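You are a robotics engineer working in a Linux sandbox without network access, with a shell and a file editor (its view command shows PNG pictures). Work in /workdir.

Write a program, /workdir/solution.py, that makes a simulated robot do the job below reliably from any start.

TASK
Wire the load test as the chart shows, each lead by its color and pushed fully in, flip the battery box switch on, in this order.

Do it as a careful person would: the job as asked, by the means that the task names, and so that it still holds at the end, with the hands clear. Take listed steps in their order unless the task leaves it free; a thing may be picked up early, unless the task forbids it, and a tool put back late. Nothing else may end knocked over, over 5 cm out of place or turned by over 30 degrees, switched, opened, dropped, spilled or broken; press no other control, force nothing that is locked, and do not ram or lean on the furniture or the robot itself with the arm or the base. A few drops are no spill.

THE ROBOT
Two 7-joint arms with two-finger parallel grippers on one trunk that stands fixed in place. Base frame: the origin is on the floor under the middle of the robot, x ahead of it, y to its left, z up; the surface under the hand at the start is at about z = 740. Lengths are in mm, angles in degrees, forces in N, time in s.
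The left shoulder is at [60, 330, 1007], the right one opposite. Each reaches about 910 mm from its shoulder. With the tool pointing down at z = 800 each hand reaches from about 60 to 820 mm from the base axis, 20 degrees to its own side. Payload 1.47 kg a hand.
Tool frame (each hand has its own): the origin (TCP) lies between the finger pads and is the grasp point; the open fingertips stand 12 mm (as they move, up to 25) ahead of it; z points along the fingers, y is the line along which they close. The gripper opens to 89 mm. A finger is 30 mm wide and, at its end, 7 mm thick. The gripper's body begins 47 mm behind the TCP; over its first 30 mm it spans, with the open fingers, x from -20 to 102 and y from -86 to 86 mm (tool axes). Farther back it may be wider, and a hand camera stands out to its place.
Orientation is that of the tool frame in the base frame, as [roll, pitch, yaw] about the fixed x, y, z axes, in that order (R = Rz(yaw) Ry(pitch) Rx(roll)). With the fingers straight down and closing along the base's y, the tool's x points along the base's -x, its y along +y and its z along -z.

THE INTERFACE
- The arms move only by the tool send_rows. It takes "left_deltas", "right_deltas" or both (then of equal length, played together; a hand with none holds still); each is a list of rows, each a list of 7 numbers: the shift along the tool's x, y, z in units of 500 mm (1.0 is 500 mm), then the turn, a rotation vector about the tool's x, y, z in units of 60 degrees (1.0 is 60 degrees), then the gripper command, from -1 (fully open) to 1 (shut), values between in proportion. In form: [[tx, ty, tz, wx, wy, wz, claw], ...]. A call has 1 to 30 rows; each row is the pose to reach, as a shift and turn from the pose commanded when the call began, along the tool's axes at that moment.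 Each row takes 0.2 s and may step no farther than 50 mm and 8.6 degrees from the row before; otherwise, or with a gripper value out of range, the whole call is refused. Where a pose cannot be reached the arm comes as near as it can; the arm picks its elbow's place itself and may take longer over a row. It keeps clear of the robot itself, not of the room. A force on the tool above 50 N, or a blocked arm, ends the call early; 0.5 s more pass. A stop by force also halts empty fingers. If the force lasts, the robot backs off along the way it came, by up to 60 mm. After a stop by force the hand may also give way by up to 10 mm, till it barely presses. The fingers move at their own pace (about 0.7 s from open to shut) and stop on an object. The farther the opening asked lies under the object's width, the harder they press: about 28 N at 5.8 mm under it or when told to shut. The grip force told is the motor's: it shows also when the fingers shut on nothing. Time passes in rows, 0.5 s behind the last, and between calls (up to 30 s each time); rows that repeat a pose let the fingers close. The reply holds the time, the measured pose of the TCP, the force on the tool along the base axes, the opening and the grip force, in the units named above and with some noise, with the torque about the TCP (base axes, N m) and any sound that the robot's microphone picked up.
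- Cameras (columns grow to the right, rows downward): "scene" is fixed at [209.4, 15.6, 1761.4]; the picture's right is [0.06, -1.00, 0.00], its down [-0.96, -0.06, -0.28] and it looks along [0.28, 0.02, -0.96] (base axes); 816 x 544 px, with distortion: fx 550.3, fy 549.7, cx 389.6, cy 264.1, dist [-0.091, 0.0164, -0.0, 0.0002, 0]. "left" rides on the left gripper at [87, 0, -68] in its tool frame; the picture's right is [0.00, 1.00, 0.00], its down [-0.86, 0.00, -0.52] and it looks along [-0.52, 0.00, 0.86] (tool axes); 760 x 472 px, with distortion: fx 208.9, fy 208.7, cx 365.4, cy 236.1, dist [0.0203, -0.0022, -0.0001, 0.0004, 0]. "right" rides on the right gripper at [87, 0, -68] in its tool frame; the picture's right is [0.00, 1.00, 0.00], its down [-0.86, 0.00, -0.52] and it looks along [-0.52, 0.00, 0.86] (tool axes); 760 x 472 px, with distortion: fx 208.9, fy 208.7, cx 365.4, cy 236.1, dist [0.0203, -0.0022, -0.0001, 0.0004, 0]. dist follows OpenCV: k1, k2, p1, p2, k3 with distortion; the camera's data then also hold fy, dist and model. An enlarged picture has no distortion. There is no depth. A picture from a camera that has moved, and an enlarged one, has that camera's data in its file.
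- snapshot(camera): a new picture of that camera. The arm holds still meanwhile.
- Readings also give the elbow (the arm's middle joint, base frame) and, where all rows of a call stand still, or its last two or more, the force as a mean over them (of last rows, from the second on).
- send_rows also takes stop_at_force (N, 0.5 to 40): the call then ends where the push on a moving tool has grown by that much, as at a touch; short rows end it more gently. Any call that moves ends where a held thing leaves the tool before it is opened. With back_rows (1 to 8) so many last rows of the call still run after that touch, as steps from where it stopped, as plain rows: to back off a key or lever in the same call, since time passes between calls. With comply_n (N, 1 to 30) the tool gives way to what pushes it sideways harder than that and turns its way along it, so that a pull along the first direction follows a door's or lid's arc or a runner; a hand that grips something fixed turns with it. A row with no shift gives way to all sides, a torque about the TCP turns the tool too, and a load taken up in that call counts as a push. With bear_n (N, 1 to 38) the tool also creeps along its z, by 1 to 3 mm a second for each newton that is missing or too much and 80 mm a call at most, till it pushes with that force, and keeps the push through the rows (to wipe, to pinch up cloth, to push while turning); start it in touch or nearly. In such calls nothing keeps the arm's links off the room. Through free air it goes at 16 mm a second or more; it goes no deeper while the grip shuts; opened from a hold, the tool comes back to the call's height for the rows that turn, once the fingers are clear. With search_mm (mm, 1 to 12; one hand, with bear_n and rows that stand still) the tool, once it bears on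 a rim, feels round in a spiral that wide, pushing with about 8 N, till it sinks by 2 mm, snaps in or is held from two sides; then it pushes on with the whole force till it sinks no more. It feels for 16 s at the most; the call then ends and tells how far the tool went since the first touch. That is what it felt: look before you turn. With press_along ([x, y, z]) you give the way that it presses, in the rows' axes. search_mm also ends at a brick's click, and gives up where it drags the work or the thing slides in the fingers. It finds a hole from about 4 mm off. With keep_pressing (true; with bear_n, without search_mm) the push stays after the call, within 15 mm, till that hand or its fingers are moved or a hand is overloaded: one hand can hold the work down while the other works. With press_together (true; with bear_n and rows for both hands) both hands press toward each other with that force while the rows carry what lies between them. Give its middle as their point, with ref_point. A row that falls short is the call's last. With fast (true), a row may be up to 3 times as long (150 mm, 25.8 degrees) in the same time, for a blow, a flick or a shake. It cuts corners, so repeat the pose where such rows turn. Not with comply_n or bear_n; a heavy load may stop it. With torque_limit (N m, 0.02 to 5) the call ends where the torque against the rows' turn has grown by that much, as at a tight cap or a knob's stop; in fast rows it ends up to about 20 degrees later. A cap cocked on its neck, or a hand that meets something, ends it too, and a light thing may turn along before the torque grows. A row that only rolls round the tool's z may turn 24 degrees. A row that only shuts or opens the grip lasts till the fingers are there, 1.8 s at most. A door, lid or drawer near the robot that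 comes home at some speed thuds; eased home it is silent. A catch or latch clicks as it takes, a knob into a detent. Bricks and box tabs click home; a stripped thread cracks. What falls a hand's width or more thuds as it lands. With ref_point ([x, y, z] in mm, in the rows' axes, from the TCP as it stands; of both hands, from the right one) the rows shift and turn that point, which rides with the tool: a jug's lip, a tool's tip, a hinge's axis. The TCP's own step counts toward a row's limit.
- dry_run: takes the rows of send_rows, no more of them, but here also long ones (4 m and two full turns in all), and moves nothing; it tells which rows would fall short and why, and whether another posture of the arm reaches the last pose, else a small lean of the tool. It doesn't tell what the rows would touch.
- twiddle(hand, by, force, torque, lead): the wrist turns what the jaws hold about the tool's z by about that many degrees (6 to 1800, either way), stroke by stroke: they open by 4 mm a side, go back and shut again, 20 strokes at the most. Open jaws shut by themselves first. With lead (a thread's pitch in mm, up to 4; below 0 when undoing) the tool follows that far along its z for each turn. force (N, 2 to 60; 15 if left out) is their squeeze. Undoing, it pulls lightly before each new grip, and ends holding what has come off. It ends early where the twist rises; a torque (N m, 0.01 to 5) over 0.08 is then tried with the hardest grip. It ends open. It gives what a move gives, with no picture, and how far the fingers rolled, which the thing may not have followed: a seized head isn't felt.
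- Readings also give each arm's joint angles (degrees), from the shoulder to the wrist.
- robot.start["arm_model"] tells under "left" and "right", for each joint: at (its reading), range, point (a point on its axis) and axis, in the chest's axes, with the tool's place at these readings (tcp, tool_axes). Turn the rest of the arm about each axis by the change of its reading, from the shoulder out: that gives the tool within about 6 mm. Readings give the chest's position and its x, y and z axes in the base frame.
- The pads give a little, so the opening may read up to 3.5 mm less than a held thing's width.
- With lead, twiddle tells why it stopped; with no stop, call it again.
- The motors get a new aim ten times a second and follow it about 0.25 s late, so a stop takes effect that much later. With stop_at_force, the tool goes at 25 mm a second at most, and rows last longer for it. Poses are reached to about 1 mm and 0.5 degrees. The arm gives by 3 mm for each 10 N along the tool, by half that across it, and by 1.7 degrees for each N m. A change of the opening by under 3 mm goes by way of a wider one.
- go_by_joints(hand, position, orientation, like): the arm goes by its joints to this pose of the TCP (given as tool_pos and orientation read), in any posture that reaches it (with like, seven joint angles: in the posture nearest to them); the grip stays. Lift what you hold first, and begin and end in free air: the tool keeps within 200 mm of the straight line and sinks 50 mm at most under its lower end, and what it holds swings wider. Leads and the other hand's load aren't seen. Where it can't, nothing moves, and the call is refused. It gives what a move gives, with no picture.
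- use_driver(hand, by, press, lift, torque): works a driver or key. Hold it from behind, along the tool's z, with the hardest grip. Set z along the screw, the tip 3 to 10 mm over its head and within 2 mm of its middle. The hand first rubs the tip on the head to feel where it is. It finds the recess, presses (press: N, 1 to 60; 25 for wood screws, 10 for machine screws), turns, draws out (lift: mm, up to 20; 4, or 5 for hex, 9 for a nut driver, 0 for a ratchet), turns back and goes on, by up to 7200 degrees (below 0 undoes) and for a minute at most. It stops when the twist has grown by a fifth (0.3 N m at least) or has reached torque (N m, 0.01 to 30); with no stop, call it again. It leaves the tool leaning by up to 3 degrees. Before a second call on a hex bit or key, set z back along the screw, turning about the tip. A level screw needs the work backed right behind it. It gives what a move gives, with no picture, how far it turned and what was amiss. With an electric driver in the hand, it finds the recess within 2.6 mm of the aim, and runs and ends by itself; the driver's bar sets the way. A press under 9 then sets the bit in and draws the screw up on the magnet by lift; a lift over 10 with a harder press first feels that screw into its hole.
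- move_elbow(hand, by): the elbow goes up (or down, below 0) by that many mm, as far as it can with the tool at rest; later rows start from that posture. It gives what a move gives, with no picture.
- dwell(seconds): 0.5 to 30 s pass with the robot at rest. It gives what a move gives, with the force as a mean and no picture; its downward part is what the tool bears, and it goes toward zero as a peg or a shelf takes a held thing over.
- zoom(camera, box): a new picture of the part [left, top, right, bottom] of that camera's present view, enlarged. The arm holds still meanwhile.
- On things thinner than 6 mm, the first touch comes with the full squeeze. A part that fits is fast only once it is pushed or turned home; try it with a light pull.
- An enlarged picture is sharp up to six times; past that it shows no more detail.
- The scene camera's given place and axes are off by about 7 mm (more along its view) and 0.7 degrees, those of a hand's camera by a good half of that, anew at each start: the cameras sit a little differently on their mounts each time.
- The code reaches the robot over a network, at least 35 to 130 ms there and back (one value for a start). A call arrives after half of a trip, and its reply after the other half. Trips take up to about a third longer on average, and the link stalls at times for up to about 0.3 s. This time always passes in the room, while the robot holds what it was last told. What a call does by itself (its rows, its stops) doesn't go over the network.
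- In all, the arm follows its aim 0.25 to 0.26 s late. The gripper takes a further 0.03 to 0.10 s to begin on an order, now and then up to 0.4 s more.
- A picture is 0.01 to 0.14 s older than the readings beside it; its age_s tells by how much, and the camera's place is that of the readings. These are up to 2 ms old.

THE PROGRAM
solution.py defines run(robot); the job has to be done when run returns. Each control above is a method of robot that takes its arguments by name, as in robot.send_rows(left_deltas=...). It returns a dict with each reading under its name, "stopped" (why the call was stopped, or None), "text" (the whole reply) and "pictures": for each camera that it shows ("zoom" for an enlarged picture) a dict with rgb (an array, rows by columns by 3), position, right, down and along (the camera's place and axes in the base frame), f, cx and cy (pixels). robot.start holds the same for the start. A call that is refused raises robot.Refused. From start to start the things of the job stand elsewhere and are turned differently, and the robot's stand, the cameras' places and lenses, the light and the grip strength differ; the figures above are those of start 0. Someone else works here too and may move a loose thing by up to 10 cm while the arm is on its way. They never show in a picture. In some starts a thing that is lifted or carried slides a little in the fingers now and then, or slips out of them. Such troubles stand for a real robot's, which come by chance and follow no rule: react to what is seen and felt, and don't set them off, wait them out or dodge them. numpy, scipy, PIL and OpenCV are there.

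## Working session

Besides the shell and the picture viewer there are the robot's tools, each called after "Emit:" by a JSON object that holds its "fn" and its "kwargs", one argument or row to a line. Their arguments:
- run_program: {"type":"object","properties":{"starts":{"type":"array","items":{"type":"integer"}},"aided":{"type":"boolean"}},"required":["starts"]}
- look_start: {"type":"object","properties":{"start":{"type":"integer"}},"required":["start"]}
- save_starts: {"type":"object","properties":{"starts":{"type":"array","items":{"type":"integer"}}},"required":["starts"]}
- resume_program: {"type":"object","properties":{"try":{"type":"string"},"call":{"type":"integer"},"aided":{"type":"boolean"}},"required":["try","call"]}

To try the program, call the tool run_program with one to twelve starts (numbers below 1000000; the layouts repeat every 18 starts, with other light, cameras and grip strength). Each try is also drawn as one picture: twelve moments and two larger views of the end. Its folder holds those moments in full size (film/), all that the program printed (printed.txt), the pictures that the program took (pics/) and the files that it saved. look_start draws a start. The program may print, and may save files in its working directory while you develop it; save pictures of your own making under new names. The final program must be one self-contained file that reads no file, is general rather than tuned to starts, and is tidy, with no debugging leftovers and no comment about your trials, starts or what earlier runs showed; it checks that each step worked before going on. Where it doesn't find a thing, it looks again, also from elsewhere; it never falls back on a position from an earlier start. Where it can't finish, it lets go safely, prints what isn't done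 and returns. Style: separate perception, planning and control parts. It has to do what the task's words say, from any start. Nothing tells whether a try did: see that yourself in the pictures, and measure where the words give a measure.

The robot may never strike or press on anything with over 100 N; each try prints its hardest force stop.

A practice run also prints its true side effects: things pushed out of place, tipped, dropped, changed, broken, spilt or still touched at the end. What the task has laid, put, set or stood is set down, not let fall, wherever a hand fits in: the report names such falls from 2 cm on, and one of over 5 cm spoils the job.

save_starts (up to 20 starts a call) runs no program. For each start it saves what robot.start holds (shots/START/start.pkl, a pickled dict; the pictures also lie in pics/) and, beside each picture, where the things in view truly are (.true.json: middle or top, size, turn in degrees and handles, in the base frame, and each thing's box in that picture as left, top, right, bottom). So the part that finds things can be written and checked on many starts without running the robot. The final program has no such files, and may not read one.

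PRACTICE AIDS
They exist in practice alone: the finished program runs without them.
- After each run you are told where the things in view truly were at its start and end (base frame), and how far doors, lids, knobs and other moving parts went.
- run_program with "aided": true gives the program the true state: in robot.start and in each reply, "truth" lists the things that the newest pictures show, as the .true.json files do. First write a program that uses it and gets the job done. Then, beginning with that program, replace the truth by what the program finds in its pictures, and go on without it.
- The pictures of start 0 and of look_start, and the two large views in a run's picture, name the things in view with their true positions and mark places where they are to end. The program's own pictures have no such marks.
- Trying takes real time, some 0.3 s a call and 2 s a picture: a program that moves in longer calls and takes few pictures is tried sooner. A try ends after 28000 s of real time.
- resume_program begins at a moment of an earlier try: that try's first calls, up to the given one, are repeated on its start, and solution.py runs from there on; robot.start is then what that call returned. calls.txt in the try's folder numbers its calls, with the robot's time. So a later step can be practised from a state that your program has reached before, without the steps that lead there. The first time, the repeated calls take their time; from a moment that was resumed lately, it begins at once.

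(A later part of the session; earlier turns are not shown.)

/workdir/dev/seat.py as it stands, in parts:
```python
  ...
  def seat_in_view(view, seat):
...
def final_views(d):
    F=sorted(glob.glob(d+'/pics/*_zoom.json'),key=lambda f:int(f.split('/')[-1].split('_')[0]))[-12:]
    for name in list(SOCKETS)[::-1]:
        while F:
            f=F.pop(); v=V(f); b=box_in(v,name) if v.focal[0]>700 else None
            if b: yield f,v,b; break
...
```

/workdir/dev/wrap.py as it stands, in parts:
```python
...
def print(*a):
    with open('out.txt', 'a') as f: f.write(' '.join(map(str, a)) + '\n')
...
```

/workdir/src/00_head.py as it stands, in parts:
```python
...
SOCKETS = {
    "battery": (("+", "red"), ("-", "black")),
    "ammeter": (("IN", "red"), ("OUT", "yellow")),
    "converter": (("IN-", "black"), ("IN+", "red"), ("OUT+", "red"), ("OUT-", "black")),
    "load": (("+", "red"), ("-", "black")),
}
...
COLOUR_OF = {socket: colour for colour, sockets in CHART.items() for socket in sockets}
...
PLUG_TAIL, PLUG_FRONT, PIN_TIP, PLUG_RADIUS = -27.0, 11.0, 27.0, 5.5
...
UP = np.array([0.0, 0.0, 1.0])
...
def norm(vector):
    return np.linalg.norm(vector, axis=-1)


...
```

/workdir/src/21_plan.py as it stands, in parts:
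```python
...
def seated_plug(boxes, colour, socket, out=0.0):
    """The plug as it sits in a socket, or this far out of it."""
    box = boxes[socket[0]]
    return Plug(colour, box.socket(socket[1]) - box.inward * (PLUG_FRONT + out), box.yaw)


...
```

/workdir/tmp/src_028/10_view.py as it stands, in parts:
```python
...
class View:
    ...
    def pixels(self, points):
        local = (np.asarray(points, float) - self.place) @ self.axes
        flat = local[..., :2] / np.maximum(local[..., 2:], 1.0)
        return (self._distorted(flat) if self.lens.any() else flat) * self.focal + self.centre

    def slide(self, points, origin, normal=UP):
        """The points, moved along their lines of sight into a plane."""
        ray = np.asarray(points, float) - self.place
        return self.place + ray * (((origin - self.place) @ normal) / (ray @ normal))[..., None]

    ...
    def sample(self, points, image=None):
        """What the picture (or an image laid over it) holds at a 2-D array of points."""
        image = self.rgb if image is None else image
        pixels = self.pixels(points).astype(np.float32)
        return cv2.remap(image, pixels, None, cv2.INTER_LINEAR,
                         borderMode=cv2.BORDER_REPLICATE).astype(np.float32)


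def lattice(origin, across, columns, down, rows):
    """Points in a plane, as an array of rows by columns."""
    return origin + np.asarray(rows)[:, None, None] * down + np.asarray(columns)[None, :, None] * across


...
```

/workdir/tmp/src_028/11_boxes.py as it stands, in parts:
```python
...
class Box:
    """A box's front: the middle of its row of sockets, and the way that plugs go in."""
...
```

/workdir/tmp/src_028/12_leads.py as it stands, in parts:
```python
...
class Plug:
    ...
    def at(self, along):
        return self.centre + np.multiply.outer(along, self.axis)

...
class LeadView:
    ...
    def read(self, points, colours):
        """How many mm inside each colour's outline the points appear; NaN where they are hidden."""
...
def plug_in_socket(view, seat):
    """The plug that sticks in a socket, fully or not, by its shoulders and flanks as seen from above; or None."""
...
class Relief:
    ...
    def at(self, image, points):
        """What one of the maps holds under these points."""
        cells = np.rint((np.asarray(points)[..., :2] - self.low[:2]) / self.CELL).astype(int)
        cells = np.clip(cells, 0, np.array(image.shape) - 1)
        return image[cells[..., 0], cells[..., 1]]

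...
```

Emit:
{"fn": "run_program", "kwargs": {
  "starts": [235593,481816,386615,939432,785803,625874,185775,347758,337229]
}}

```text
start 235593: the program ran to its end; ended at 897 s after 513 calls; force stops 0; side effects: none; picture: runs/031_start235593/film.png
truly, at the start (base frame, mm): black banana lead middle [498.0, 121.0, 742.0]; black rig plug middle [601.0, 171.0, 745.0], turned 102.0 degrees; black rig plug middle [612.0, 120.0, 745.0], turned 102.0 degrees; red banana lead middle [525.0, 5.0, 742.0]; red rig plug middle [629.0, 53.0, 745.0], turned 102.0 degrees; red rig plug middle [639.0, 2.0, 745.0], turned 102.0 degrees; yellow banana lead middle [456.0, 242.0, 742.0]; yellow rig plug middle [569.0, 257.0, 745.0], turned 85.0 degrees; yellow rig plug middle [564.0, 205.0, 745.0], turned 85.0 degrees; orange banana lead middle [418.0, -121.0, 743.0]; orange rig plug middle [529.0, -160.0, 746.0], turned 59.0 degrees; orange rig plug middle [491.0, -205.0, 746.0], turned 57.0 degrees; blue banana lead middle [516.0, -157.0, 742.0]; blue rig plug middle [620.0, -109.0, 745.0], turned 101.0 degrees; blue rig plug middle [630.0, -160.0, 745.0], turned 101.0 degrees; battery box switch middle [715.0, 231.0, 827.0], turned to -12.0 degrees (shut -12.0, open 12.0)
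truly, at the end (base frame, mm): black banana lead middle [596.0, 107.0, 759.0]; black rig plug middle [677.0, 214.0, 782.0], turned 84.0 degrees; black rig plug middle [702.0, 3.0, 782.0], turned 89.0 degrees; red banana lead middle [608.0, 199.0, 772.0]; red rig plug middle [701.0, 117.0, 782.0], turned 91.0 degrees; red rig plug middle [681.0, 254.0, 782.0], turned 84.0 degrees; yellow banana lead middle [608.0, 15.0, 765.0]; yellow rig plug middle [701.0, -37.0, 782.0], turned 89.0 degrees; yellow rig plug middle [702.0, 77.0, 782.0], turned 91.0 degrees; orange banana lead middle [591.0, -154.0, 763.0]; orange rig plug middle [701.0, -77.0, 782.0], turned 89.0 degrees; orange rig plug middle [686.0, -203.0, 782.0], turned 94.0 degrees; blue banana lead middle [589.0, -172.0, 763.0]; blue rig plug middle [700.0, -117.0, 782.0], turned 89.0 degrees; blue rig plug middle [689.0, -242.0, 782.0], turned 93.0 degrees; battery box switch middle [715.0, 230.0, 827.0], turned to 12.0 degrees (shut -12.0, open 12.0)
truly, parts that move: battery box switch turns from -12 (shut) to 12 (open) degrees: -12 at the start, -12 to 12 on the way, 12 at the end
Done: all ten plugs are fully in, and the switch is on.

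start 481816: the program ran to its end; ended at 1082 s after 633 calls; force stops 0; side effects: none; picture: runs/031_start481816/film.png
truly, at the start (base frame, mm): black banana lead middle [394.0, 187.0, 743.0]; black rig plug middle [489.0, 260.0, 745.0], turned 117.0 degrees; black rig plug middle [499.0, 209.0, 745.0], turned 120.0 degrees; red banana lead middle [370.0, 119.0, 745.0]; red rig plug middle [482.0, 146.0, 745.0], turned 91.0 degrees; red rig plug middle [481.0, 94.0, 745.0], turned 89.0 degrees; yellow banana lead middle [411.0, 362.0, 742.0]; yellow rig plug middle [525.0, 368.0, 745.0], turned 80.0 degrees; yellow rig plug middle [515.0, 316.0, 745.0], turned 80.0 degrees; orange banana lead middle [426.0, -89.0, 742.0]; orange rig plug middle [540.0, -83.0, 745.0], turned 80.0 degrees; orange rig plug middle [531.0, -134.0, 745.0], turned 80.0 degrees; blue banana lead middle [337.0, 59.0, 742.0]; blue rig plug middle [451.0, 60.0, 745.0], turned 77.0 degrees; blue rig plug middle [440.0, 10.0, 745.0], turned 77.0 degrees; battery box switch middle [603.0, 331.0, 827.0], turned to -12.0 degrees (shut -12.0, open 12.0)
truly, at the end (base frame, mm): black banana lead middle [489.0, 197.0, 761.0]; black rig plug middle [569.0, 307.0, 782.0], turned 95.0 degrees; black rig plug middle [602.0, 103.0, 782.0], turned 90.0 degrees; red banana lead middle [492.0, 284.0, 768.0]; red rig plug middle [587.0, 213.0, 782.0], turned 94.0 degrees; red rig plug middle [565.0, 347.0, 782.0], turned 96.0 degrees; yellow banana lead middle [501.0, 111.0, 762.0]; yellow rig plug middle [601.0, 63.0, 782.0], turned 89.0 degrees; yellow rig plug middle [590.0, 173.0, 782.0], turned 94.0 degrees; orange banana lead middle [490.0, -31.0, 762.0];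 orange rig plug middle [601.0, 23.0, 782.0], turned 89.0 degrees; orange rig plug middle [592.0, -94.0, 782.0], turned 88.0 degrees; blue banana lead middle [488.0, -71.0, 763.0]; blue rig plug middle [600.0, -17.0, 782.0], turned 89.0 degrees; blue rig plug middle [591.0, -134.0, 782.0], turned 88.0 degrees; battery box switch middle [603.0, 330.0, 827.0], turned to 12.0 degrees (shut -12.0, open 12.0)
truly, parts that move: battery box switch turns from -12 (shut) to 12 (open) degrees: -12 at the start, -12 to 12 on the way, 12 at the end
Done: all ten plugs are fully in, and the switch is on.

start 386615: the program ran to its end; ended at 874 s after 522 calls; force stops 0; side effects: none; picture: runs/031_start386615/film.png
truly, at the start (base frame, mm): black banana lead middle [463.0, 211.0, 743.0]; black rig plug middle [572.0, 201.0, 745.0], turned 73.0 degrees; black rig plug middle [565.0, 156.0, 745.0], turned 70.0 degrees; red banana lead middle [418.0, 59.0, 742.0]; red rig plug middle [532.0, 72.0, 745.0], turned 84.0 degrees; red rig plug middle [526.0, 21.0, 745.0], turned 84.0 degrees; yellow banana lead middle [444.0, 278.0, 742.0]; yellow rig plug middle [555.0, 307.0, 745.0], turned 92.0 degrees; yellow rig plug middle [555.0, 263.0, 745.0], turned 96.0 degrees; orange banana lead middle [335.0, -102.0, 740.0]; orange rig plug middle [434.0, -127.0, 745.0], turned 62.0 degrees; orange rig plug middle [441.0, -159.0, 745.0], turned 66.0 degrees; blue banana lead middle [435.0, -64.0, 742.0]; blue rig plug middle [548.0, -44.0, 745.0], turned 87.0 degrees; blue rig plug middle [544.0, -96.0, 745.0], turned 87.0 degrees; battery box switch middle [662.0, 286.0, 827.0], turned to -12.0 degrees (shut -12.0, open 12.0)
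truly, at the end (base frame, mm): black banana lead middle [544.0, 148.0, 761.0]; black rig plug middle [630.0, 260.0, 782.0], turned 100.0 degrees; black rig plug middle [650.0, 52.0, 782.0], turned 90.0 degrees; red banana lead middle [537.0, 236.0, 764.0]; red rig plug middle [633.0, 172.0, 782.0], turned 88.0 degrees; red rig plug middle [624.0, 300.0, 782.0], turned 100.0 degrees; yellow banana lead middle [550.0, 61.0, 764.0]; yellow rig plug middle [650.0, 12.0, 782.0], turned 90.0 degrees; yellow rig plug middle [632.0, 131.0, 782.0], turned 88.0 degrees; orange banana lead middle [542.0, -88.0, 763.0]; orange rig plug middle [650.0, -28.0, 782.0], turned 89.0 degrees; orange rig plug middle [647.0, -148.0, 782.0], turned 90.0 degrees; blue banana lead middle [542.0, -125.0, 762.0]; blue rig plug middle [650.0, -68.0, 782.0], turned 90.0 degrees; blue rig plug middle [646.0, -188.0, 782.0], turned 90.0 degrees; battery box switch middle [663.0, 285.0, 827.0], turned to 12.0 degrees (shut -12.0, open 12.0)
truly, parts that move: battery box switch turns from -12 (shut) to 12 (open) degrees: -12 at the start, -12 to 12 on the way, 12 at the end
Done: all ten plugs are fully in, and the switch is on.

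start 939432: the program ran to its end; ended at 882 s after 518 calls; force stops 0; side effects: none; picture: runs/031_start939432/film.png
truly, at the start (base frame, mm): black banana lead middle [467.0, 80.0, 742.0]; black rig plug middle [573.0, 121.0, 745.0], turned 98.0 degrees; black rig plug middle [580.0, 70.0, 745.0], turned 98.0 degrees; red banana lead middle [478.0, -37.0, 742.0]; red rig plug middle [579.0, 18.0, 745.0], turned 106.0 degrees; red rig plug middle [593.0, -32.0, 745.0], turned 106.0 degrees; yellow banana lead middle [482.0, 264.0, 742.0]; yellow rig plug middle [596.0, 270.0, 745.0], turned 80.0 degrees; yellow rig plug middle [587.0, 219.0, 745.0], turned 80.0 degrees; orange banana lead middle [496.0, -167.0, 742.0]; orange rig plug middle [608.0, -159.0, 745.0], turned 87.0 degrees; orange rig plug middle [602.0, -209.0, 745.0], turned 81.0 degrees; blue banana lead middle [472.0, -104.0, 743.0]; blue rig plug middle [581.0, -69.0, 745.0], turned 97.0 degrees; blue rig plug middle [585.0, -119.0, 745.0], turned 91.0 degrees; battery box switch middle [712.0, 227.0, 827.0], turned to -12.0 degrees (shut -12.0, open 12.0)
truly, at the end (base frame, mm): black banana lead middle [579.0, 112.0, 759.0]; black rig plug middle [675.0, 209.0, 782.0], turned 86.0 degrees; black rig plug middle [674.0, 7.0, 782.0], turned 87.0 degrees; red banana lead middle [601.0, 185.0, 769.0]; red rig plug middle [700.0, 117.0, 782.0], turned 91.0 degrees; red rig plug middle [677.0, 249.0, 782.0], turned 86.0 degrees; yellow banana lead middle [596.0, 20.0, 767.0]; yellow rig plug middle [672.0, -33.0, 782.0], turned 87.0 degrees; yellow rig plug middle [701.0, 77.0, 782.0], turned 91.0 degrees; orange banana lead middle [571.0, -133.0, 763.0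]; orange rig plug middle [670.0, -73.0, 782.0], turned 87.0 degrees; orange rig plug middle [684.0, -200.0, 782.0], turned 86.0 degrees; blue banana lead middle [568.0, -175.0, 762.0]; blue rig plug middle [668.0, -113.0, 782.0], turned 87.0 degrees; blue rig plug middle [681.0, -239.0, 782.0], turned 85.0 degrees; battery box switch middle [712.0, 226.0, 827.0], turned to 12.0 degrees (shut -12.0, open 12.0)
truly, parts that move: battery box switch turns from -12 (shut) to 12 (open) degrees: -12 at the start, -12 to 12 on the way, 12 at the end
Done: all ten plugs are fully in, and the switch is on.

start 785803: the program ran to its end; ended at 885 s after 521 calls; force stops 0; side effects: none; picture: runs/031_start785803/film.png
truly, at the start (base frame, mm): black banana lead middle [401.0, 244.0, 742.0]; black rig plug middle [515.0, 256.0, 745.0], turned 83.0 degrees; black rig plug middle [508.0, 205.0, 745.0], turned 83.0 degrees; red banana lead middle [377.0, 98.0, 742.0]; red rig plug middle [485.0, 137.0, 745.0], turned 97.0 degrees; red rig plug middle [491.0, 85.0, 745.0], turned 97.0 degrees; yellow banana lead middle [341.0, 348.0, 742.0]; yellow rig plug middle [454.0, 335.0, 745.0], turned 71.0 degrees; yellow rig plug middle [437.0, 286.0, 745.0], turned 71.0 degrees; orange banana lead middle [417.0, -87.0, 742.0]; orange rig plug middle [529.0, -62.0, 745.0], turned 90.0 degrees; orange rig plug middle [528.0, -114.0, 745.0], turned 90.0 degrees; blue banana lead middle [433.0, 29.0, 742.0]; blue rig plug middle [548.0, 29.0, 745.0], turned 77.0 degrees; blue rig plug middle [536.0, -21.0, 745.0], turned 77.0 degrees; battery box switch middle [633.0, 336.0, 827.0], turned to -12.0 degrees (shut -12.0, open 12.0)
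truly, at the end (base frame, mm): black banana lead middle [501.0, 215.0, 761.0]; black rig plug middle [596.0, 316.0, 782.0], turned 89.0 degrees; black rig plug middle [597.0, 107.0, 782.0], turned 87.0 degrees; red banana lead middle [499.0, 305.0, 764.0]; red rig plug middle [578.0, 227.0, 782.0], turned 88.0 degrees; red rig plug middle [597.0, 357.0, 782.0], turned 89.0 degrees; yellow banana lead middle [493.0, 120.0, 763.0]; yellow rig plug middle [594.0, 67.0, 782.0], turned 87.0 degrees; yellow rig plug middle [577.0, 187.0, 782.0], turned 88.0 degrees; orange banana lead middle [490.0, -38.0, 762.0]; orange rig plug middle [592.0, 27.0, 782.0], turned 87.0 degrees; orange rig plug middle [600.0, -98.0, 782.0], turned 90.0 degrees; blue banana lead middle [489.0, -76.0, 763.0]; blue rig plug middle [590.0, -12.0, 782.0], turned 86.0 degrees; blue rig plug middle [600.0, -138.0, 782.0], turned 90.0 degrees; battery box switch middle [633.0, 335.0, 827.0], turned to 12.0 degrees (shut -12.0, open 12.0)
truly, parts that move: battery box switch turns from -12 (shut) to 12 (open) degrees: -12 at the start, -12 to 12 on the way, 12 at the end
Done: all ten plugs are fully in, and the switch is on.

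start 625874: the program ran to its end; ended at 911 s after 543 calls; force stops 0; side effects: none; picture: runs/031_start625874/film.png
truly, at the start (base frame, mm): black banana lead middle [525.0, 129.0, 742.0]; black rig plug middle [635.0, 152.0, 745.0], turned 94.0 degrees; black rig plug middle [636.0, 107.0, 745.0], turned 90.0 degrees; red banana lead middle [501.0, -25.0, 742.0]; red rig plug middle [602.0, 28.0, 745.0], turned 104.0 degrees; red rig plug middle [615.0, -23.0, 745.0], turned 104.0 degrees; yellow banana lead middle [493.0, 202.0, 742.0]; yellow rig plug middle [606.0, 249.0, 745.0], turned 107.0 degrees; yellow rig plug middle [597.0, 200.0, 745.0], turned 104.0 degrees; orange banana lead middle [446.0, -258.0, 742.0]; orange rig plug middle [529.0, -180.0, 745.0], turned 120.0 degrees; orange rig plug middle [555.0, -225.0, 745.0], turned 120.0 degrees; blue banana lead middle [521.0, -139.0, 742.0]; blue rig plug middle [611.0, -69.0, 745.0], turned 115.0 degrees; blue rig plug middle [633.0, -116.0, 745.0], turned 115.0 degrees; battery box switch middle [714.0, 227.0, 827.0], turned to -12.0 degrees (shut -12.0, open 12.0)
truly, at the end (base frame, mm): black banana lead middle [594.0, 96.0, 762.0]; black rig plug middle [680.0, 203.0, 782.0], turned 95.0 degrees; black rig plug middle [701.0, -3.0, 782.0], turned 88.0 degrees; red banana lead middle [569.0, 182.0, 762.0]; red rig plug middle [677.0, 243.0, 782.0], turned 95.0 degrees; red rig plug middle [675.0, 117.0, 782.0], turned 85.0 degrees; yellow banana lead middle [598.0, 4.0, 764.0]; yellow rig plug middle [699.0, -43.0, 782.0], turned 87.0 degrees; yellow rig plug middle [671.0, 77.0, 782.0], turned 85.0 degrees; orange banana lead middle [589.0, -133.0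, 764.0]; orange rig plug middle [698.0, -83.0, 782.0], turned 88.0 degrees; orange rig plug middle [694.0, -197.0, 782.0], turned 85.0 degrees; blue banana lead middle [586.0, -174.0, 762.0]; blue rig plug middle [696.0, -123.0, 782.0], turned 88.0 degrees; blue rig plug middle [690.0, -236.0, 782.0], turned 85.0 degrees; battery box switch middle [714.0, 226.0, 827.0], turned to 12.0 degrees (shut -12.0, open 12.0)
truly, parts that move: battery box switch turns from -12 (shut) to 12 (open) degrees: -12 at the start, -12 to 12 on the way, 12 at the end
Done: all ten plugs are fully in, and the switch is on.

start 185775: the program ran to its end; ended at 998 s after 587 calls; force stops 0; side effects: none; picture: runs/031_start185775/film.png
truly, at the start (base frame, mm): black banana lead middle [328.0, 10.0, 742.0]; black rig plug middle [429.0, 61.0, 745.0], turned 104.0 degrees; black rig plug middle [442.0, 11.0, 745.0], turned 104.0 degrees; red banana lead middle [342.0, -86.0, 742.0]; red rig plug middle [444.0, -33.0, 745.0], turned 104.0 degrees; red rig plug middle [456.0, -84.0, 745.0], turned 104.0 degrees; yellow banana lead middle [382.0, 202.0, 742.0]; yellow rig plug middle [495.0, 217.0, 745.0], turned 84.0 degrees; yellow rig plug middle [490.0, 166.0, 745.0], turned 84.0 degrees; orange banana lead middle [323.0, -234.0, 742.0]; orange rig plug middle [429.0, -275.0, 745.0], turned 56.0 degrees; orange rig plug middle [400.0, -318.0, 745.0], turned 56.0 degrees; blue banana lead middle [374.0, -159.0, 742.0]; blue rig plug middle [486.0, -137.0, 745.0], turned 88.0 degrees; blue rig plug middle [484.0, -189.0, 745.0], turned 88.0 degrees; battery box switch middle [570.0, 139.0, 827.0], turned to -12.0 degrees (shut -12.0, open 12.0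)
truly, at the end (base frame, mm): black banana lead middle [449.0, 4.0, 761.0]; black rig plug middle [536.0, 115.0, 782.0], turned 96.0 degrees; black rig plug middle [552.0, -97.0, 782.0], turned 89.0 degrees; red banana lead middle [440.0, 91.0, 764.0]; red rig plug middle [524.0, 19.0, 782.0], turned 95.0 degrees; red rig plug middle [532.0, 155.0, 782.0], turned 96.0 degrees; yellow banana lead middle [446.0, -92.0, 763.0]; yellow rig plug middle [551.0, -137.0, 782.0], turned 90.0 degrees; yellow rig plug middle [528.0, -21.0, 782.0], turned 95.0 degrees; orange banana lead middle [444.0, -238.0, 762.0]; orange rig plug middle [551.0, -177.0, 782.0], turned 89.0 degrees; orange rig plug middle [550.0, -298.0, 782.0], turned 90.0 degrees; blue banana lead middle [443.0, -278.0, 763.0]; blue rig plug middle [550.0, -217.0, 782.0], turned 89.0 degrees; blue rig plug middle [550.0, -338.0, 782.0], turned 90.0 degrees; battery box switch middle [570.0, 138.0, 827.0], turned to 12.0 degrees (shut -12.0, open 12.0)
truly, parts that move: battery box switch turns from -12 (shut) to 12 (open) degrees: -12 at the start, -12 to 12 on the way, 12 at the end
Done: all ten plugs are fully in, and the switch is on.

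start 347758: the program ran to its end; ended at 920 s after 558 calls; force stops 0; side effects: none; picture: runs/031_start347758/film.png
truly, at the start (base frame, mm): black banana lead middle [479.0, 77.0, 742.0]; black rig plug middle [591.0, 94.0, 745.0], turned 85.0 degrees; black rig plug middle [587.0, 43.0, 745.0], turned 85.0 degrees; red banana lead middle [433.0, -50.0, 742.0]; red rig plug middle [546.0, -38.0, 745.0], turned 83.0 degrees; red rig plug middle [540.0, -90.0, 745.0], turned 83.0 degrees; yellow banana lead middle [460.0, 228.0, 742.0]; yellow rig plug middle [570.0, 258.0, 745.0], turned 92.0 degrees; yellow rig plug middle [571.0, 206.0, 745.0], turned 92.0 degrees; orange banana lead middle [461.0, -254.0, 742.0]; orange rig plug middle [575.0, -255.0, 745.0], turned 76.0 degrees; orange rig plug middle [563.0, -306.0, 745.0], turned 76.0 degrees; blue banana lead middle [476.0, -160.0, 742.0]; blue rig plug middle [588.0, -137.0, 745.0], turned 88.0 degrees; blue rig plug middle [587.0, -189.0, 745.0], turned 88.0 degrees; battery box switch middle [663.0, 180.0, 827.0], turned to -12.0 degrees (shut -12.0, open 12.0)
truly, at the end (base frame, mm): black banana lead middle [544.0, 45.0, 760.0]; black rig plug middle [631.0, 153.0, 782.0], turned 100.0 degrees; black rig plug middle [651.0, -48.0, 782.0], turned 90.0 degrees; red banana lead middle [543.0, 130.0, 765.0]; red rig plug middle [645.0, 72.0, 782.0], turned 88.0 degrees; red rig plug middle [624.0, 193.0, 782.0], turned 100.0 degrees; yellow banana lead middle [555.0, -34.0, 764.0]; yellow rig plug middle [652.0, -88.0, 782.0], turned 90.0 degrees; yellow rig plug middle [643.0, 32.0, 782.0], turned 88.0 degrees; orange banana lead middle [545.0, -189.0, 763.0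]; orange rig plug middle [652.0, -128.0, 782.0], turned 90.0 degrees; orange rig plug middle [652.0, -247.0, 782.0], turned 90.0 degrees; blue banana lead middle [545.0, -227.0, 762.0]; blue rig plug middle [652.0, -168.0, 782.0], turned 90.0 degrees; blue rig plug middle [651.0, -287.0, 782.0], turned 89.0 degrees; battery box switch middle [663.0, 179.0, 827.0], turned to 12.0 degrees (shut -12.0, open 12.0)
truly, parts that move: battery box switch turns from -12 (shut) to 12 (open) degrees: -12 at the start, -12 to 12 on the way, 12 at the end
wiring: the left hand can't reach that far
Done: all ten plugs are fully in, and the switch is on.

start 337229: the program ran to its end; ended at 942 s after 558 calls; force stops 0; side effects: none; picture: runs/031_start337229/film.png
truly, at the start (base frame, mm): black banana lead middle [484.0, 166.0, 742.0]; black rig plug middle [596.0, 146.0, 745.0], turned 66.0 degrees; black rig plug middle [575.0, 98.0, 745.0], turned 66.0 degrees; red banana lead middle [468.0, 15.0, 742.0]; red rig plug middle [581.0, 32.0, 745.0], turned 85.0 degrees; red rig plug middle [577.0, -20.0, 745.0], turned 85.0 degrees; yellow banana lead middle [448.0, 332.0, 742.0]; yellow rig plug middle [554.0, 289.0, 745.0], turned 55.0 degrees; yellow rig plug middle [524.0, 247.0, 745.0], turned 55.0 degrees; orange banana lead middle [379.0, -132.0, 744.0]; orange rig plug middle [486.0, -174.0, 745.0], turned 64.0 degrees; orange rig plug middle [453.0, -217.0, 745.0], turned 53.0 degrees; blue banana lead middle [408.0, -102.0, 742.0]; blue rig plug middle [514.0, -60.0, 745.0], turned 96.0 degrees; blue rig plug middle [522.0, -112.0, 745.0], turned 99.0 degrees; battery box switch middle [686.0, 231.0, 827.0], turned to -12.0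 degrees (shut -12.0, open 12.0)
truly, at the end (base frame, mm): black banana lead middle [545.0, 116.0, 761.0]; black rig plug middle [650.0, 210.0, 782.0], turned 90.0 degrees; black rig plug middle [634.0, 8.0, 782.0], turned 85.0 degrees; red banana lead middle [545.0, 186.0, 762.0]; red rig plug middle [650.0, 250.0, 782.0], turned 90.0 degrees; red rig plug middle [652.0, 124.0, 782.0], turned 90.0 degrees; yellow banana lead middle [550.0, 26.0, 766.0]; yellow rig plug middle [631.0, -32.0, 782.0], turned 84.0 degrees; yellow rig plug middle [652.0, 84.0, 782.0], turned 90.0 degrees; orange banana lead middle [533.0, -138.0, 765.0]; orange rig plug middle [627.0, -71.0, 782.0], turned 85.0 degrees; orange rig plug middle [650.0, -198.0, 782.0], turned 90.0 degrees; blue banana lead middle [532.0, -178.0, 761.0]; blue rig plug middle [623.0, -111.0, 782.0], turned 85.0 degrees; blue rig plug middle [650.0, -238.0, 782.0], turned 90.0 degrees; battery box switch middle [686.0, 230.0, 827.0], turned to 12.0 degrees (shut -12.0, open 12.0)
truly, parts that move: battery box switch turns from -12 (shut) to 12 (open) degrees: -12 at the start, -12 to 12 on the way, 12 at the end
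Done: all ten plugs are fully in, and the switch is on.
```

```bash
cd /workdir && ls runs/031_start347758; cat dev/seat.py | head -40; cat tmp/cache.py; cat tmp/ring.py; sed -n 1,5p runs/031_start347758/calls.txt; grep -n -i "reach" runs/03[01]_*/calls.txt | head
```

```text
calls.txt
film
film.png
pics
printed.txt
solution.py
# how far each plug stands out in the last inspection pictures of runs: seat.py 'RUNGLOB'...
exec(open('/workdir/dev/lib.py').read())
import json
def V(f):
    j=json.load(open(f)); j['rgb']=cv2.imread(f[:-4]+'png')[...,::-1].copy(); return View(j)
if 'seat_in_view' not in globals():
  def seat_in_view(view, seat):
    side, hole = heading(seat.yaw + 90), seat.at(PLUG_FRONT)
    angles = np.radians(np.arange(-20, 201, 10))
    spokes = np.outer(np.cos(angles), side) + np.outer(np.sin(angles), UP)
    shifts = lattice(np.zeros(3), side, np.arange(-4, 4.1, 0.15), seat.axis, np.arange(-5, 5, 0.1))
    step = norm(np.mean([np.sqrt(view.sample(hole + (DISC_RADIUS + 0.4) * spoke + shifts))
                         - np.sqrt(view.sample(hole + (DISC_RADIUS - 0.6) * spoke + shifts)) for spoke in spokes], axis=0))
    r=replace(seat, centre=seat.centre + shifts.reshape(-1, 3)[step.argmax()]); r.q=step.max()
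    i,j=np.unravel_index(step.argmax(),step.shape); r.q2=np.where(np.abs(np.arange(len(step))-i)[:,None]>7,step,0).max()
    return r
def box_in(v,name):
    yaw=wrap(yaw_of(v.axes[:,0])-90); h,w=v.rgb.shape[:2]
    ray=v.axes@np.array([(w/2-v.centre[0])/v.focal[0],(h/2-v.centre[1])/v.focal[1],1])
    c=v.slide(v.place+ray,UP*782.)
    box=Box(name,c+heading(yaw)*27,yaw)
    for it in range(3):
        P=[]
        for lab,_ in SOCKETS[name]:
            seat=seated_plug({name:box},COLOUR_OF[name,lab],(name,lab))
            p=next(filter(None,(plug_in_socket(v,replace(seat,centre=seat.centre+box.leftward*d+box.inward*5)) for d in(0,7,-7))),None)
            P.append(p and p.at(PLUG_FRONT))
        if any(p is None for p in P): return None
        box=Box(name,np.mean(P,0),wrap(yaw_of(P[0]-P[-1])-90))
    return box
def final_views(d):
    F=sorted(glob.glob(d+'/pics/*_zoom.json'),key=lambda f:int(f.split('/')[-1].split('_')[0]))[-12:]
    for name in list(SOCKETS)[::-1]:
        while F:
            f=F.pop(); v=V(f); b=box_in(v,name) if v.focal[0]>700 else None
            if b: yield f,v,b; break
if __name__=='__main__':
  A=[]
  for d in sorted(sum((glob.glob('/workdir/runs/'+g) for g in sys.argv[1:]),[])):
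    o=[];Q=[]
import sys; __name__='x'
exec(open('/workdir/dev/seat.py').read())
C={}
for d in sorted(glob.glob('/workdir/runs/019*')+glob.glob('/workdir/runs/02*')):
    r=d.split('/')[-1]
    if r.endswith('t123'): continue
    F=sorted(glob.glob(d+'/pics/*_zoom.json'),key=lambda f:int(f.split('/')[-1].split('_')[0]))[-9:]
    L=list(final_views(d))[::-1]
    if len(L)!=4: print(r,[(f[-13:-10],V(f).place.round(),round(V(f).focal[0])) for f in F],[(f[-13:-10],b.name) for f,v,b in L])
    C[r]=[(f,b.name,b.middle,b.yaw) for f,v,b in L]
pickle.dump(C,open('/workdir/tmp/seat.pkl','wb'))
import sys; __name__='x'
exec(open('/workdir/dev/seat.py').read())
def seat_in_view(view, seat):
    side, angles = heading(seat.yaw + 90), np.radians(np.arange(-20, 201, 10))
    shifts = lattice(np.zeros(3), side, np.arange(-4, 4.1, 0.15), seat.axis, np.arange(-5, 5, 0.1))
    holes, blue = seat.at(PLUG_FRONT) + shifts, np.log(np.float32(view.rgb[..., 2]) + 20)
    match = np.mean([np.tanh(2 * (view.sample(holes + (DISC_RADIUS + 0.4) * spoke, blue)
                                  - view.sample(holes + (DISC_RADIUS - 0.6) * spoke, blue)))
                     for spoke in np.outer(np.cos(angles), side) + np.outer(np.sin(angles), UP)], axis=0)
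    r=replace(seat, centre=seat.centre + shifts.reshape(-1, 3)[match.argmax()]); r.q=match.max()
    i,j=np.unravel_index(match.argmax(),match.shape); r.q2=np.where(np.abs(np.arange(len(match))-i)[:,None]>7,match,0).max()
    return r
C=pickle.load(open('/workdir/tmp/seat.pkl','rb')); A=[]
for r,L in C.items():
    if len(L)!=4: continue
    o=[];Q=[]
    M=states(r)[-1]['mounts'] if os.path.exists(f'/workdir/runs/{r}/states.pkl') else None
    if M is None and len(sys.argv)<2: continue
    for k,(f,name,mid,yaw) in enumerate(L):
        v=V(f); b=Box(name,mid,yaw); S=[seated_plug({name:b},COLOUR_OF[name,lab],(name,lab)) for lab,_ in SOCKETS[name]]
        H=np.array([seat_in_view(v,s).at(PLUG_FRONT) for s in S]); px=v.pixels(H)
        if M: v=View(v.picture,M['left' if k<2 else 'right'])
        else:
            sc=40*(len(S)-1)/norm(H[0]-H[-1]); v.place=v.place+UP*(v.place[2]-782)*(sc-1)
        H=v.slide(v.place+np.c_[(px-v.centre)/v.focal,np.ones(len(S))]@v.axes.T,UP*782.)
        b=Box(name,H.mean(0),yaw)
        for lab,_ in SOCKETS[name]:
            s=seat_in_view(v,seated_plug({name:b},COLOUR_OF[name,lab],(name,lab))); p=plug_in_socket(v,s)
            o.append((s.centre-p.centre)@p.axis if p else np.nan); Q.append((s.q,s.q2,np.degrees(np.arctan2((s.at(11.)-v.place)@s.axis,v.place[2]-782))))
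    A.append(np.c_[o,Q])
    if not np.ptp(o)<0.75: print(r,np.round(o,1),np.round(np.array(Q)[:,0],2))
A=np.array(A); print(len(A),'runs')
for q in(0,10,50,90,100): print(q,np.nanpercentile(A[...,0],q,axis=0))
print('q min',np.sort(A[...,1],0)[:2]); print('ratio max',np.sort(A[...,2]/A[...,1].clip(1e-9),0)[-2:]); print('q2 max',A[...,2].max(0))
for a,b in((0,11),(11,15),(15,20),(20,40)):
    k=(A[...,3]>=a)&(A[...,3]<b); print(a,b,k.sum(),np.nanpercentile(A[...,0][k],[5,50,95]),np.percentile(A[...,1][k],[0,5,50]),np.percentile((A[...,2]/A[...,1])[k],[50,95,100]))
1 3.9 s go_by_joints
2 8.6 s go_by_joints
3 9.8 s send_rows
4 9.8 s snapshot
5 11.6 s send_rows
```

View /workdir/runs/031_start347758/film.png

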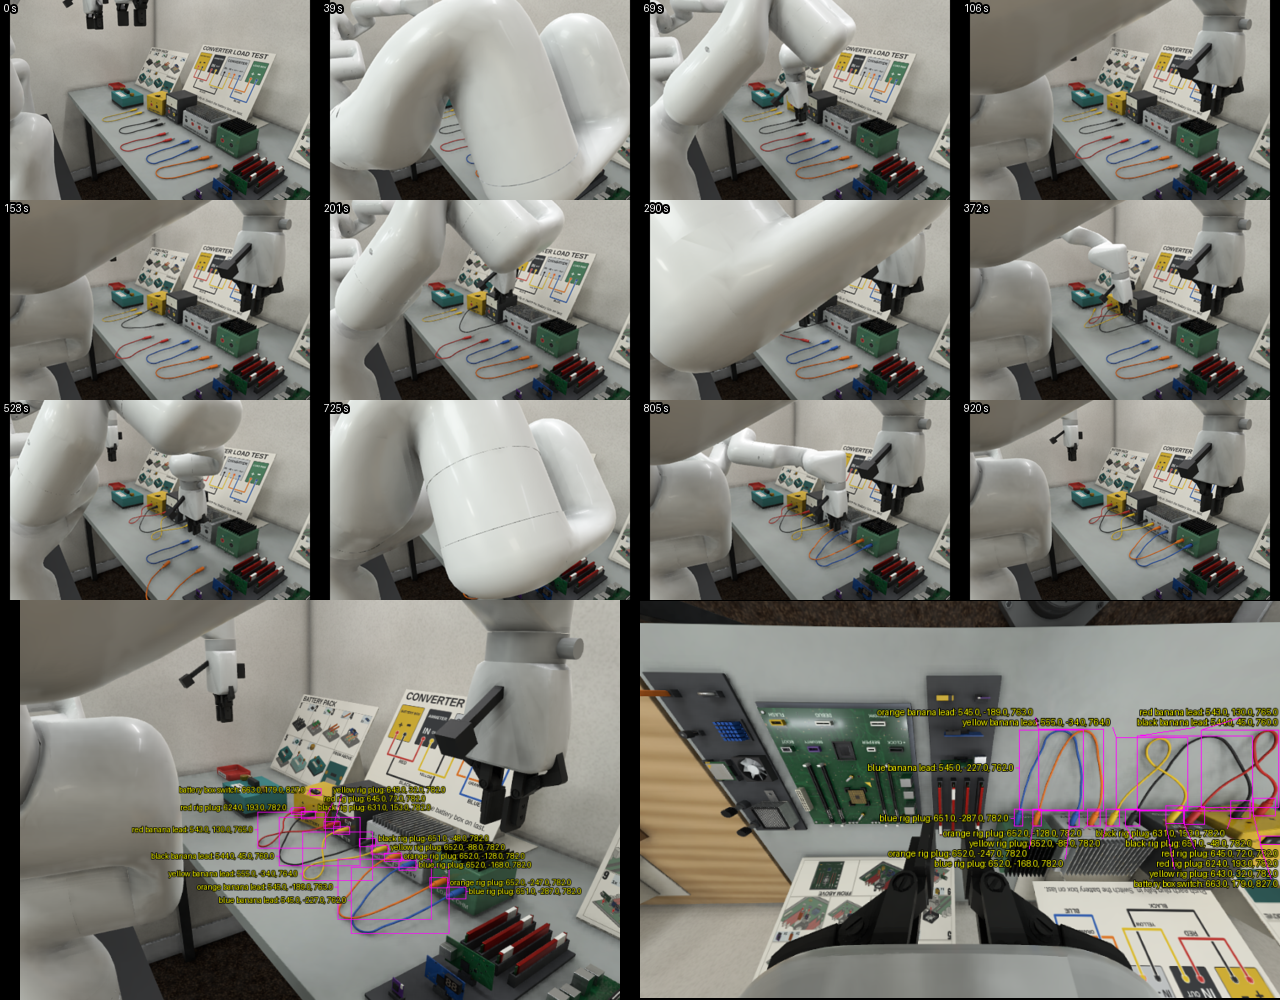

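```bash
cd /workdir && cat > tmp/mouths.py <<'E'
import sys; __name__='x'
exec(open('/workdir/dev/seat.py').read())
rows_=[]
for d in sorted(glob.glob('/workdir/runs/'+sys.argv[1])):
    row=[];o=[]
    for f,v,b in list(final_views(d))[::-1]:
        S=[seated_plug({b.name:b},COLOUR_OF[b.name,lab],(b.name,lab)) for lab,_ in SOCKETS[b.name]]
        H=np.array([seat_in_view(v,s).at(PLUG_FRONT) for s in S]); px=v.pixels(H)
        sc=40*(len(S)-1)/norm(H[0]-H[-1]); v.place=v.place+UP*(v.place[2]-782)*(sc-1)
        H=v.slide(v.place+np.c_[(px-v.centre)/v.focal,np.ones(len(S))]@v.axes.T,UP*782.); b=Box(b.name,H.mean(0),b.yaw)
        for lab,_ in SOCKETS[b.name]:
            s=seat_in_view(v,seated_plug({b.name:b},COLOUR_OF[b.name,lab],(b.name,lab))); p=plug_in_socket(v,s)
            o.append((s.centre-p.centre)@p.axis if p else np.nan)
            row.append(np.uint8(v.sample(lattice(s.at(PLUG_FRONT),b.leftward,np.linspace(-10,10,130),b.inward,np.linspace(-6,5,72)))))
    print(d.split('start')[1],len(o),np.round(o,1))
    row+=[np.zeros_like(row[0])]*(10-len(row)); rows_.append(np.hstack(row))
cv2.imwrite('/workdir/tmp/m.png',np.vstack(rows_)[...,::-1])
E
python tmp/mouths.py '03[01]_*'
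```

```text
322838 10 [-0.2  0.   0.   0.   0.2 -0.2  0.  -0.2  0.2  0. ]
403079 2 [ 0.2 -0.2]
412963 2 [ 0.2 -0.2]
686036 10 [ 0.2  0.   0.   0.2 -0.2  0.   0.   0.   0.2  0.2]
740328 10 [-0.2  0.2  0.  -0.2 -0.4 -0.2 -0.4 -0.4 -0.2 -0.2]
841846 10 [-0.2 -0.2  0.  -0.2 -0.2 -0.2 -0.2 -0.2  0.   0. ]
877824 10 [-0.2  0.   0.2  0.2  0.   0.   0.2  0.   0.2  0.2]
90147 10 [ 0.   0.   0.   0.  -0.6 -0.2 -0.2 -0.4  0.4 -0.2]
930979 10 [ 0.  -0.2  0.2  0.  -0.2  0.   0.  -0.2  0.  -0.2]
185775 10 [ 0.   0.   0.4  0.2 -0.4 -0.2 -0.2 -0.2  0.  -0.2]
235593 10 [-0.2  0.   0.   0.   0.2  0.   0.   0.   0.2  0. ]
337229 10 [-0.2 -0.2  0.2  0.2  0.   0.   0.   0.   0.2  0.2]
347758 10 [-0.2  0.2  0.   0.2  0.   0.   0.   0.   0.2  0. ]
386615 10 [-0.2  0.   0.4  0.  -0.2 -0.2 -0.2 -0.2  0.  -0.2]
481816 10 [ 0.   0.   0.   0.  -0.2  0.   0.   0.   0.2  0. ]
625874 10 [ 0.   0.2 -0.2  0.  -0.2  0.   0.  -0.2  0.2  0. ]
785803 10 [-0.4 -0.2 -0.2  0.  -0.2  0.  -0.2  0.   0.2 -0.2]
939432 10 [-0.2 -0.4  0.2  0.2  0.2  0.   0.  -0.2  0.4  0. ]
```

View /workdir/tmp/m.png

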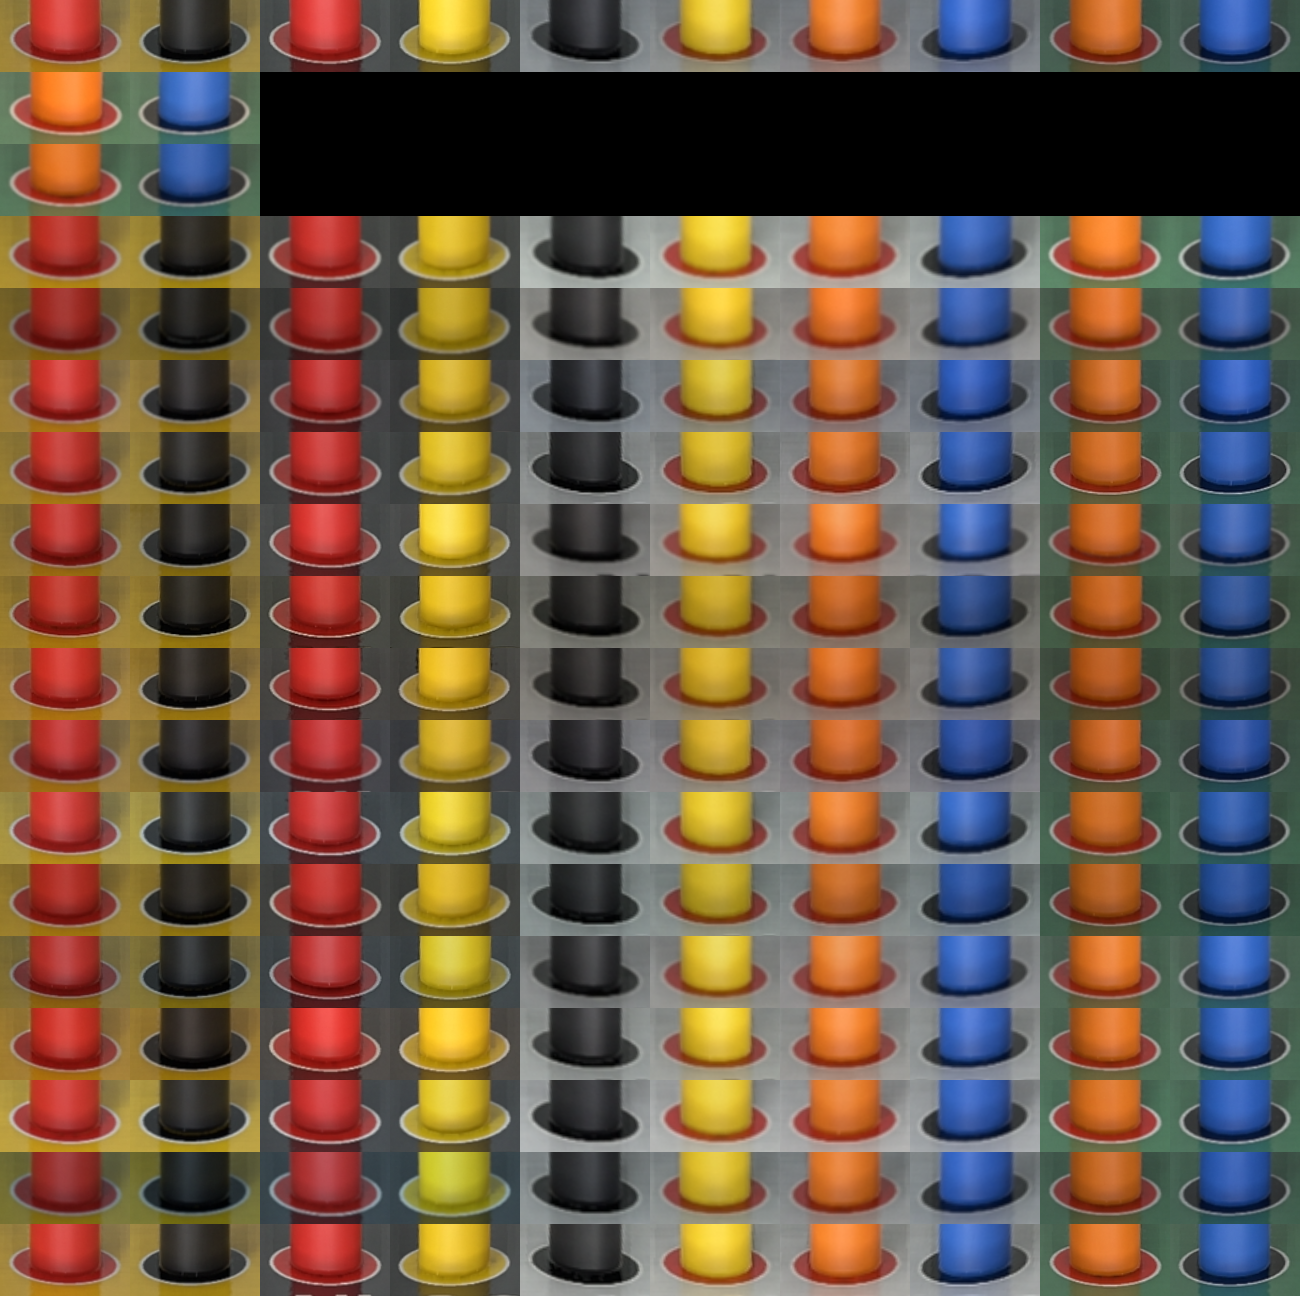

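```bash
cd /workdir && python -c "
import cv2,numpy as np,glob
R=[]
for s in (403079,412963):
    F=sorted(glob.glob(f'runs/030_start{s}/pics/*_zoom.png'),key=lambda f:int(f.split('/')[-1].split('_')[0]))[-5:-1]
    a=[cv2.resize(cv2.imread(f),(760,472))[150:] for f in F]; R+=[np.hstack(a[:2]),np.hstack(a[2:])]
cv2.imwrite('tmp/m2.png',np.vstack(R))"
```

```text
(no output)
```

View /workdir/tmp/m2.png

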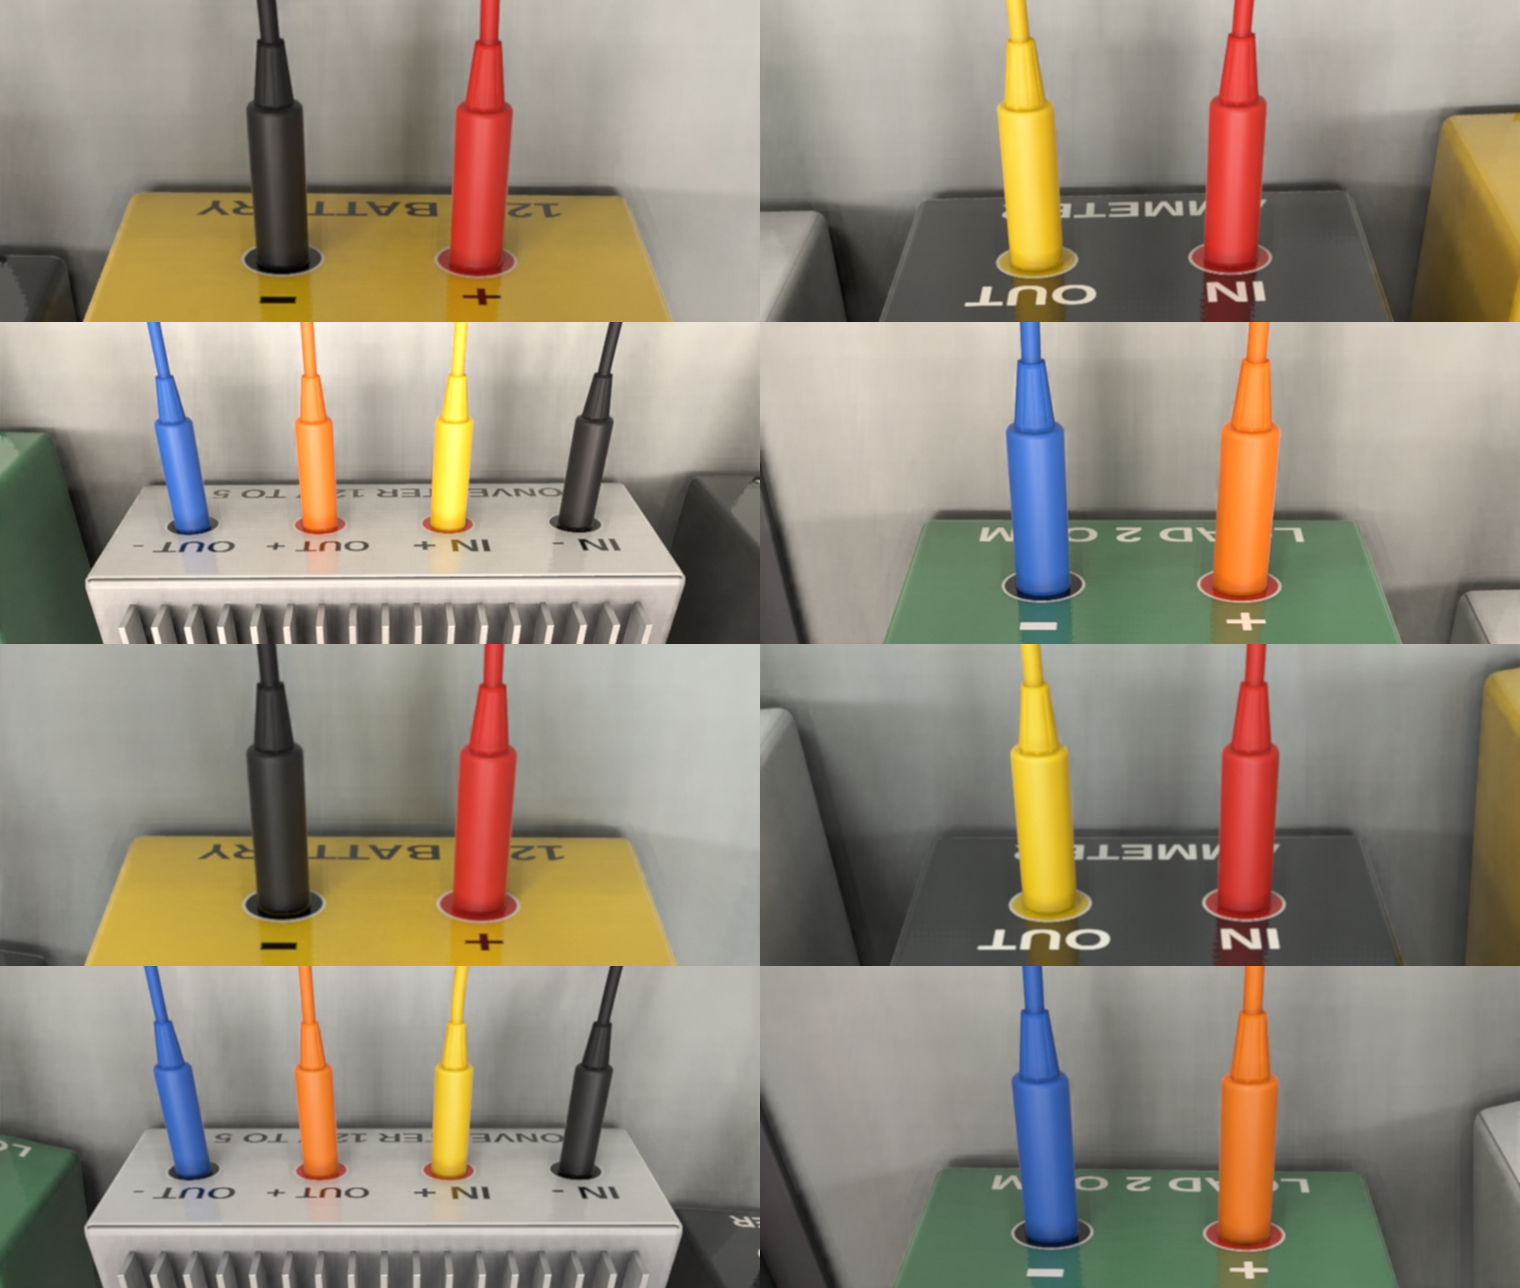

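```bash
cd /workdir && sed -i 's/for d in(0,7,-7))/for d in(0,7,-7,13,-13))/; s/heading(yaw)\*27,yaw/heading(yaw)*float(os.environ.get("D",27)),yaw/' dev/seat.py && for D in 24 31; do D=$D python tmp/mouths.py '030_start4*'; done; md5sum solution.py tmp/solution_030.py runs/031_start337229/solution.py; for r in 030_start686036 031_start347758; do cat runs/$r/printed.txt | cut -c1-110; done; grep -v -E "s (send_rows|zoom|snapshot|go_by_joints)$" runs/031_start347758/calls.txt | cut -c1-140 | head -8
```

```text
403079 2 [ 0.2 -0.2]
412963 2 [ 0.2 -0.2]
403079 2 [ 0.2 -0.2]
412963 2 [ 0.2 -0.2]
957bd30f153e58e66300804a4a96da24  solution.py
957bd30f153e58e66300804a4a96da24  tmp/solution_030.py
957bd30f153e58e66300804a4a96da24  runs/031_start337229/solution.py
wiring: the right hand was stopped: stopped in row 6 (right hand): the force on the tool changed by as much as
wiring: the right hand was stopped: stopped in row 4 (right hand): the force on the tool changed by as much as
Done: all ten plugs are fully in, and the switch is on.
wiring: the left hand can't reach that far
Done: all ten plugs are fully in, and the switch is on.
```

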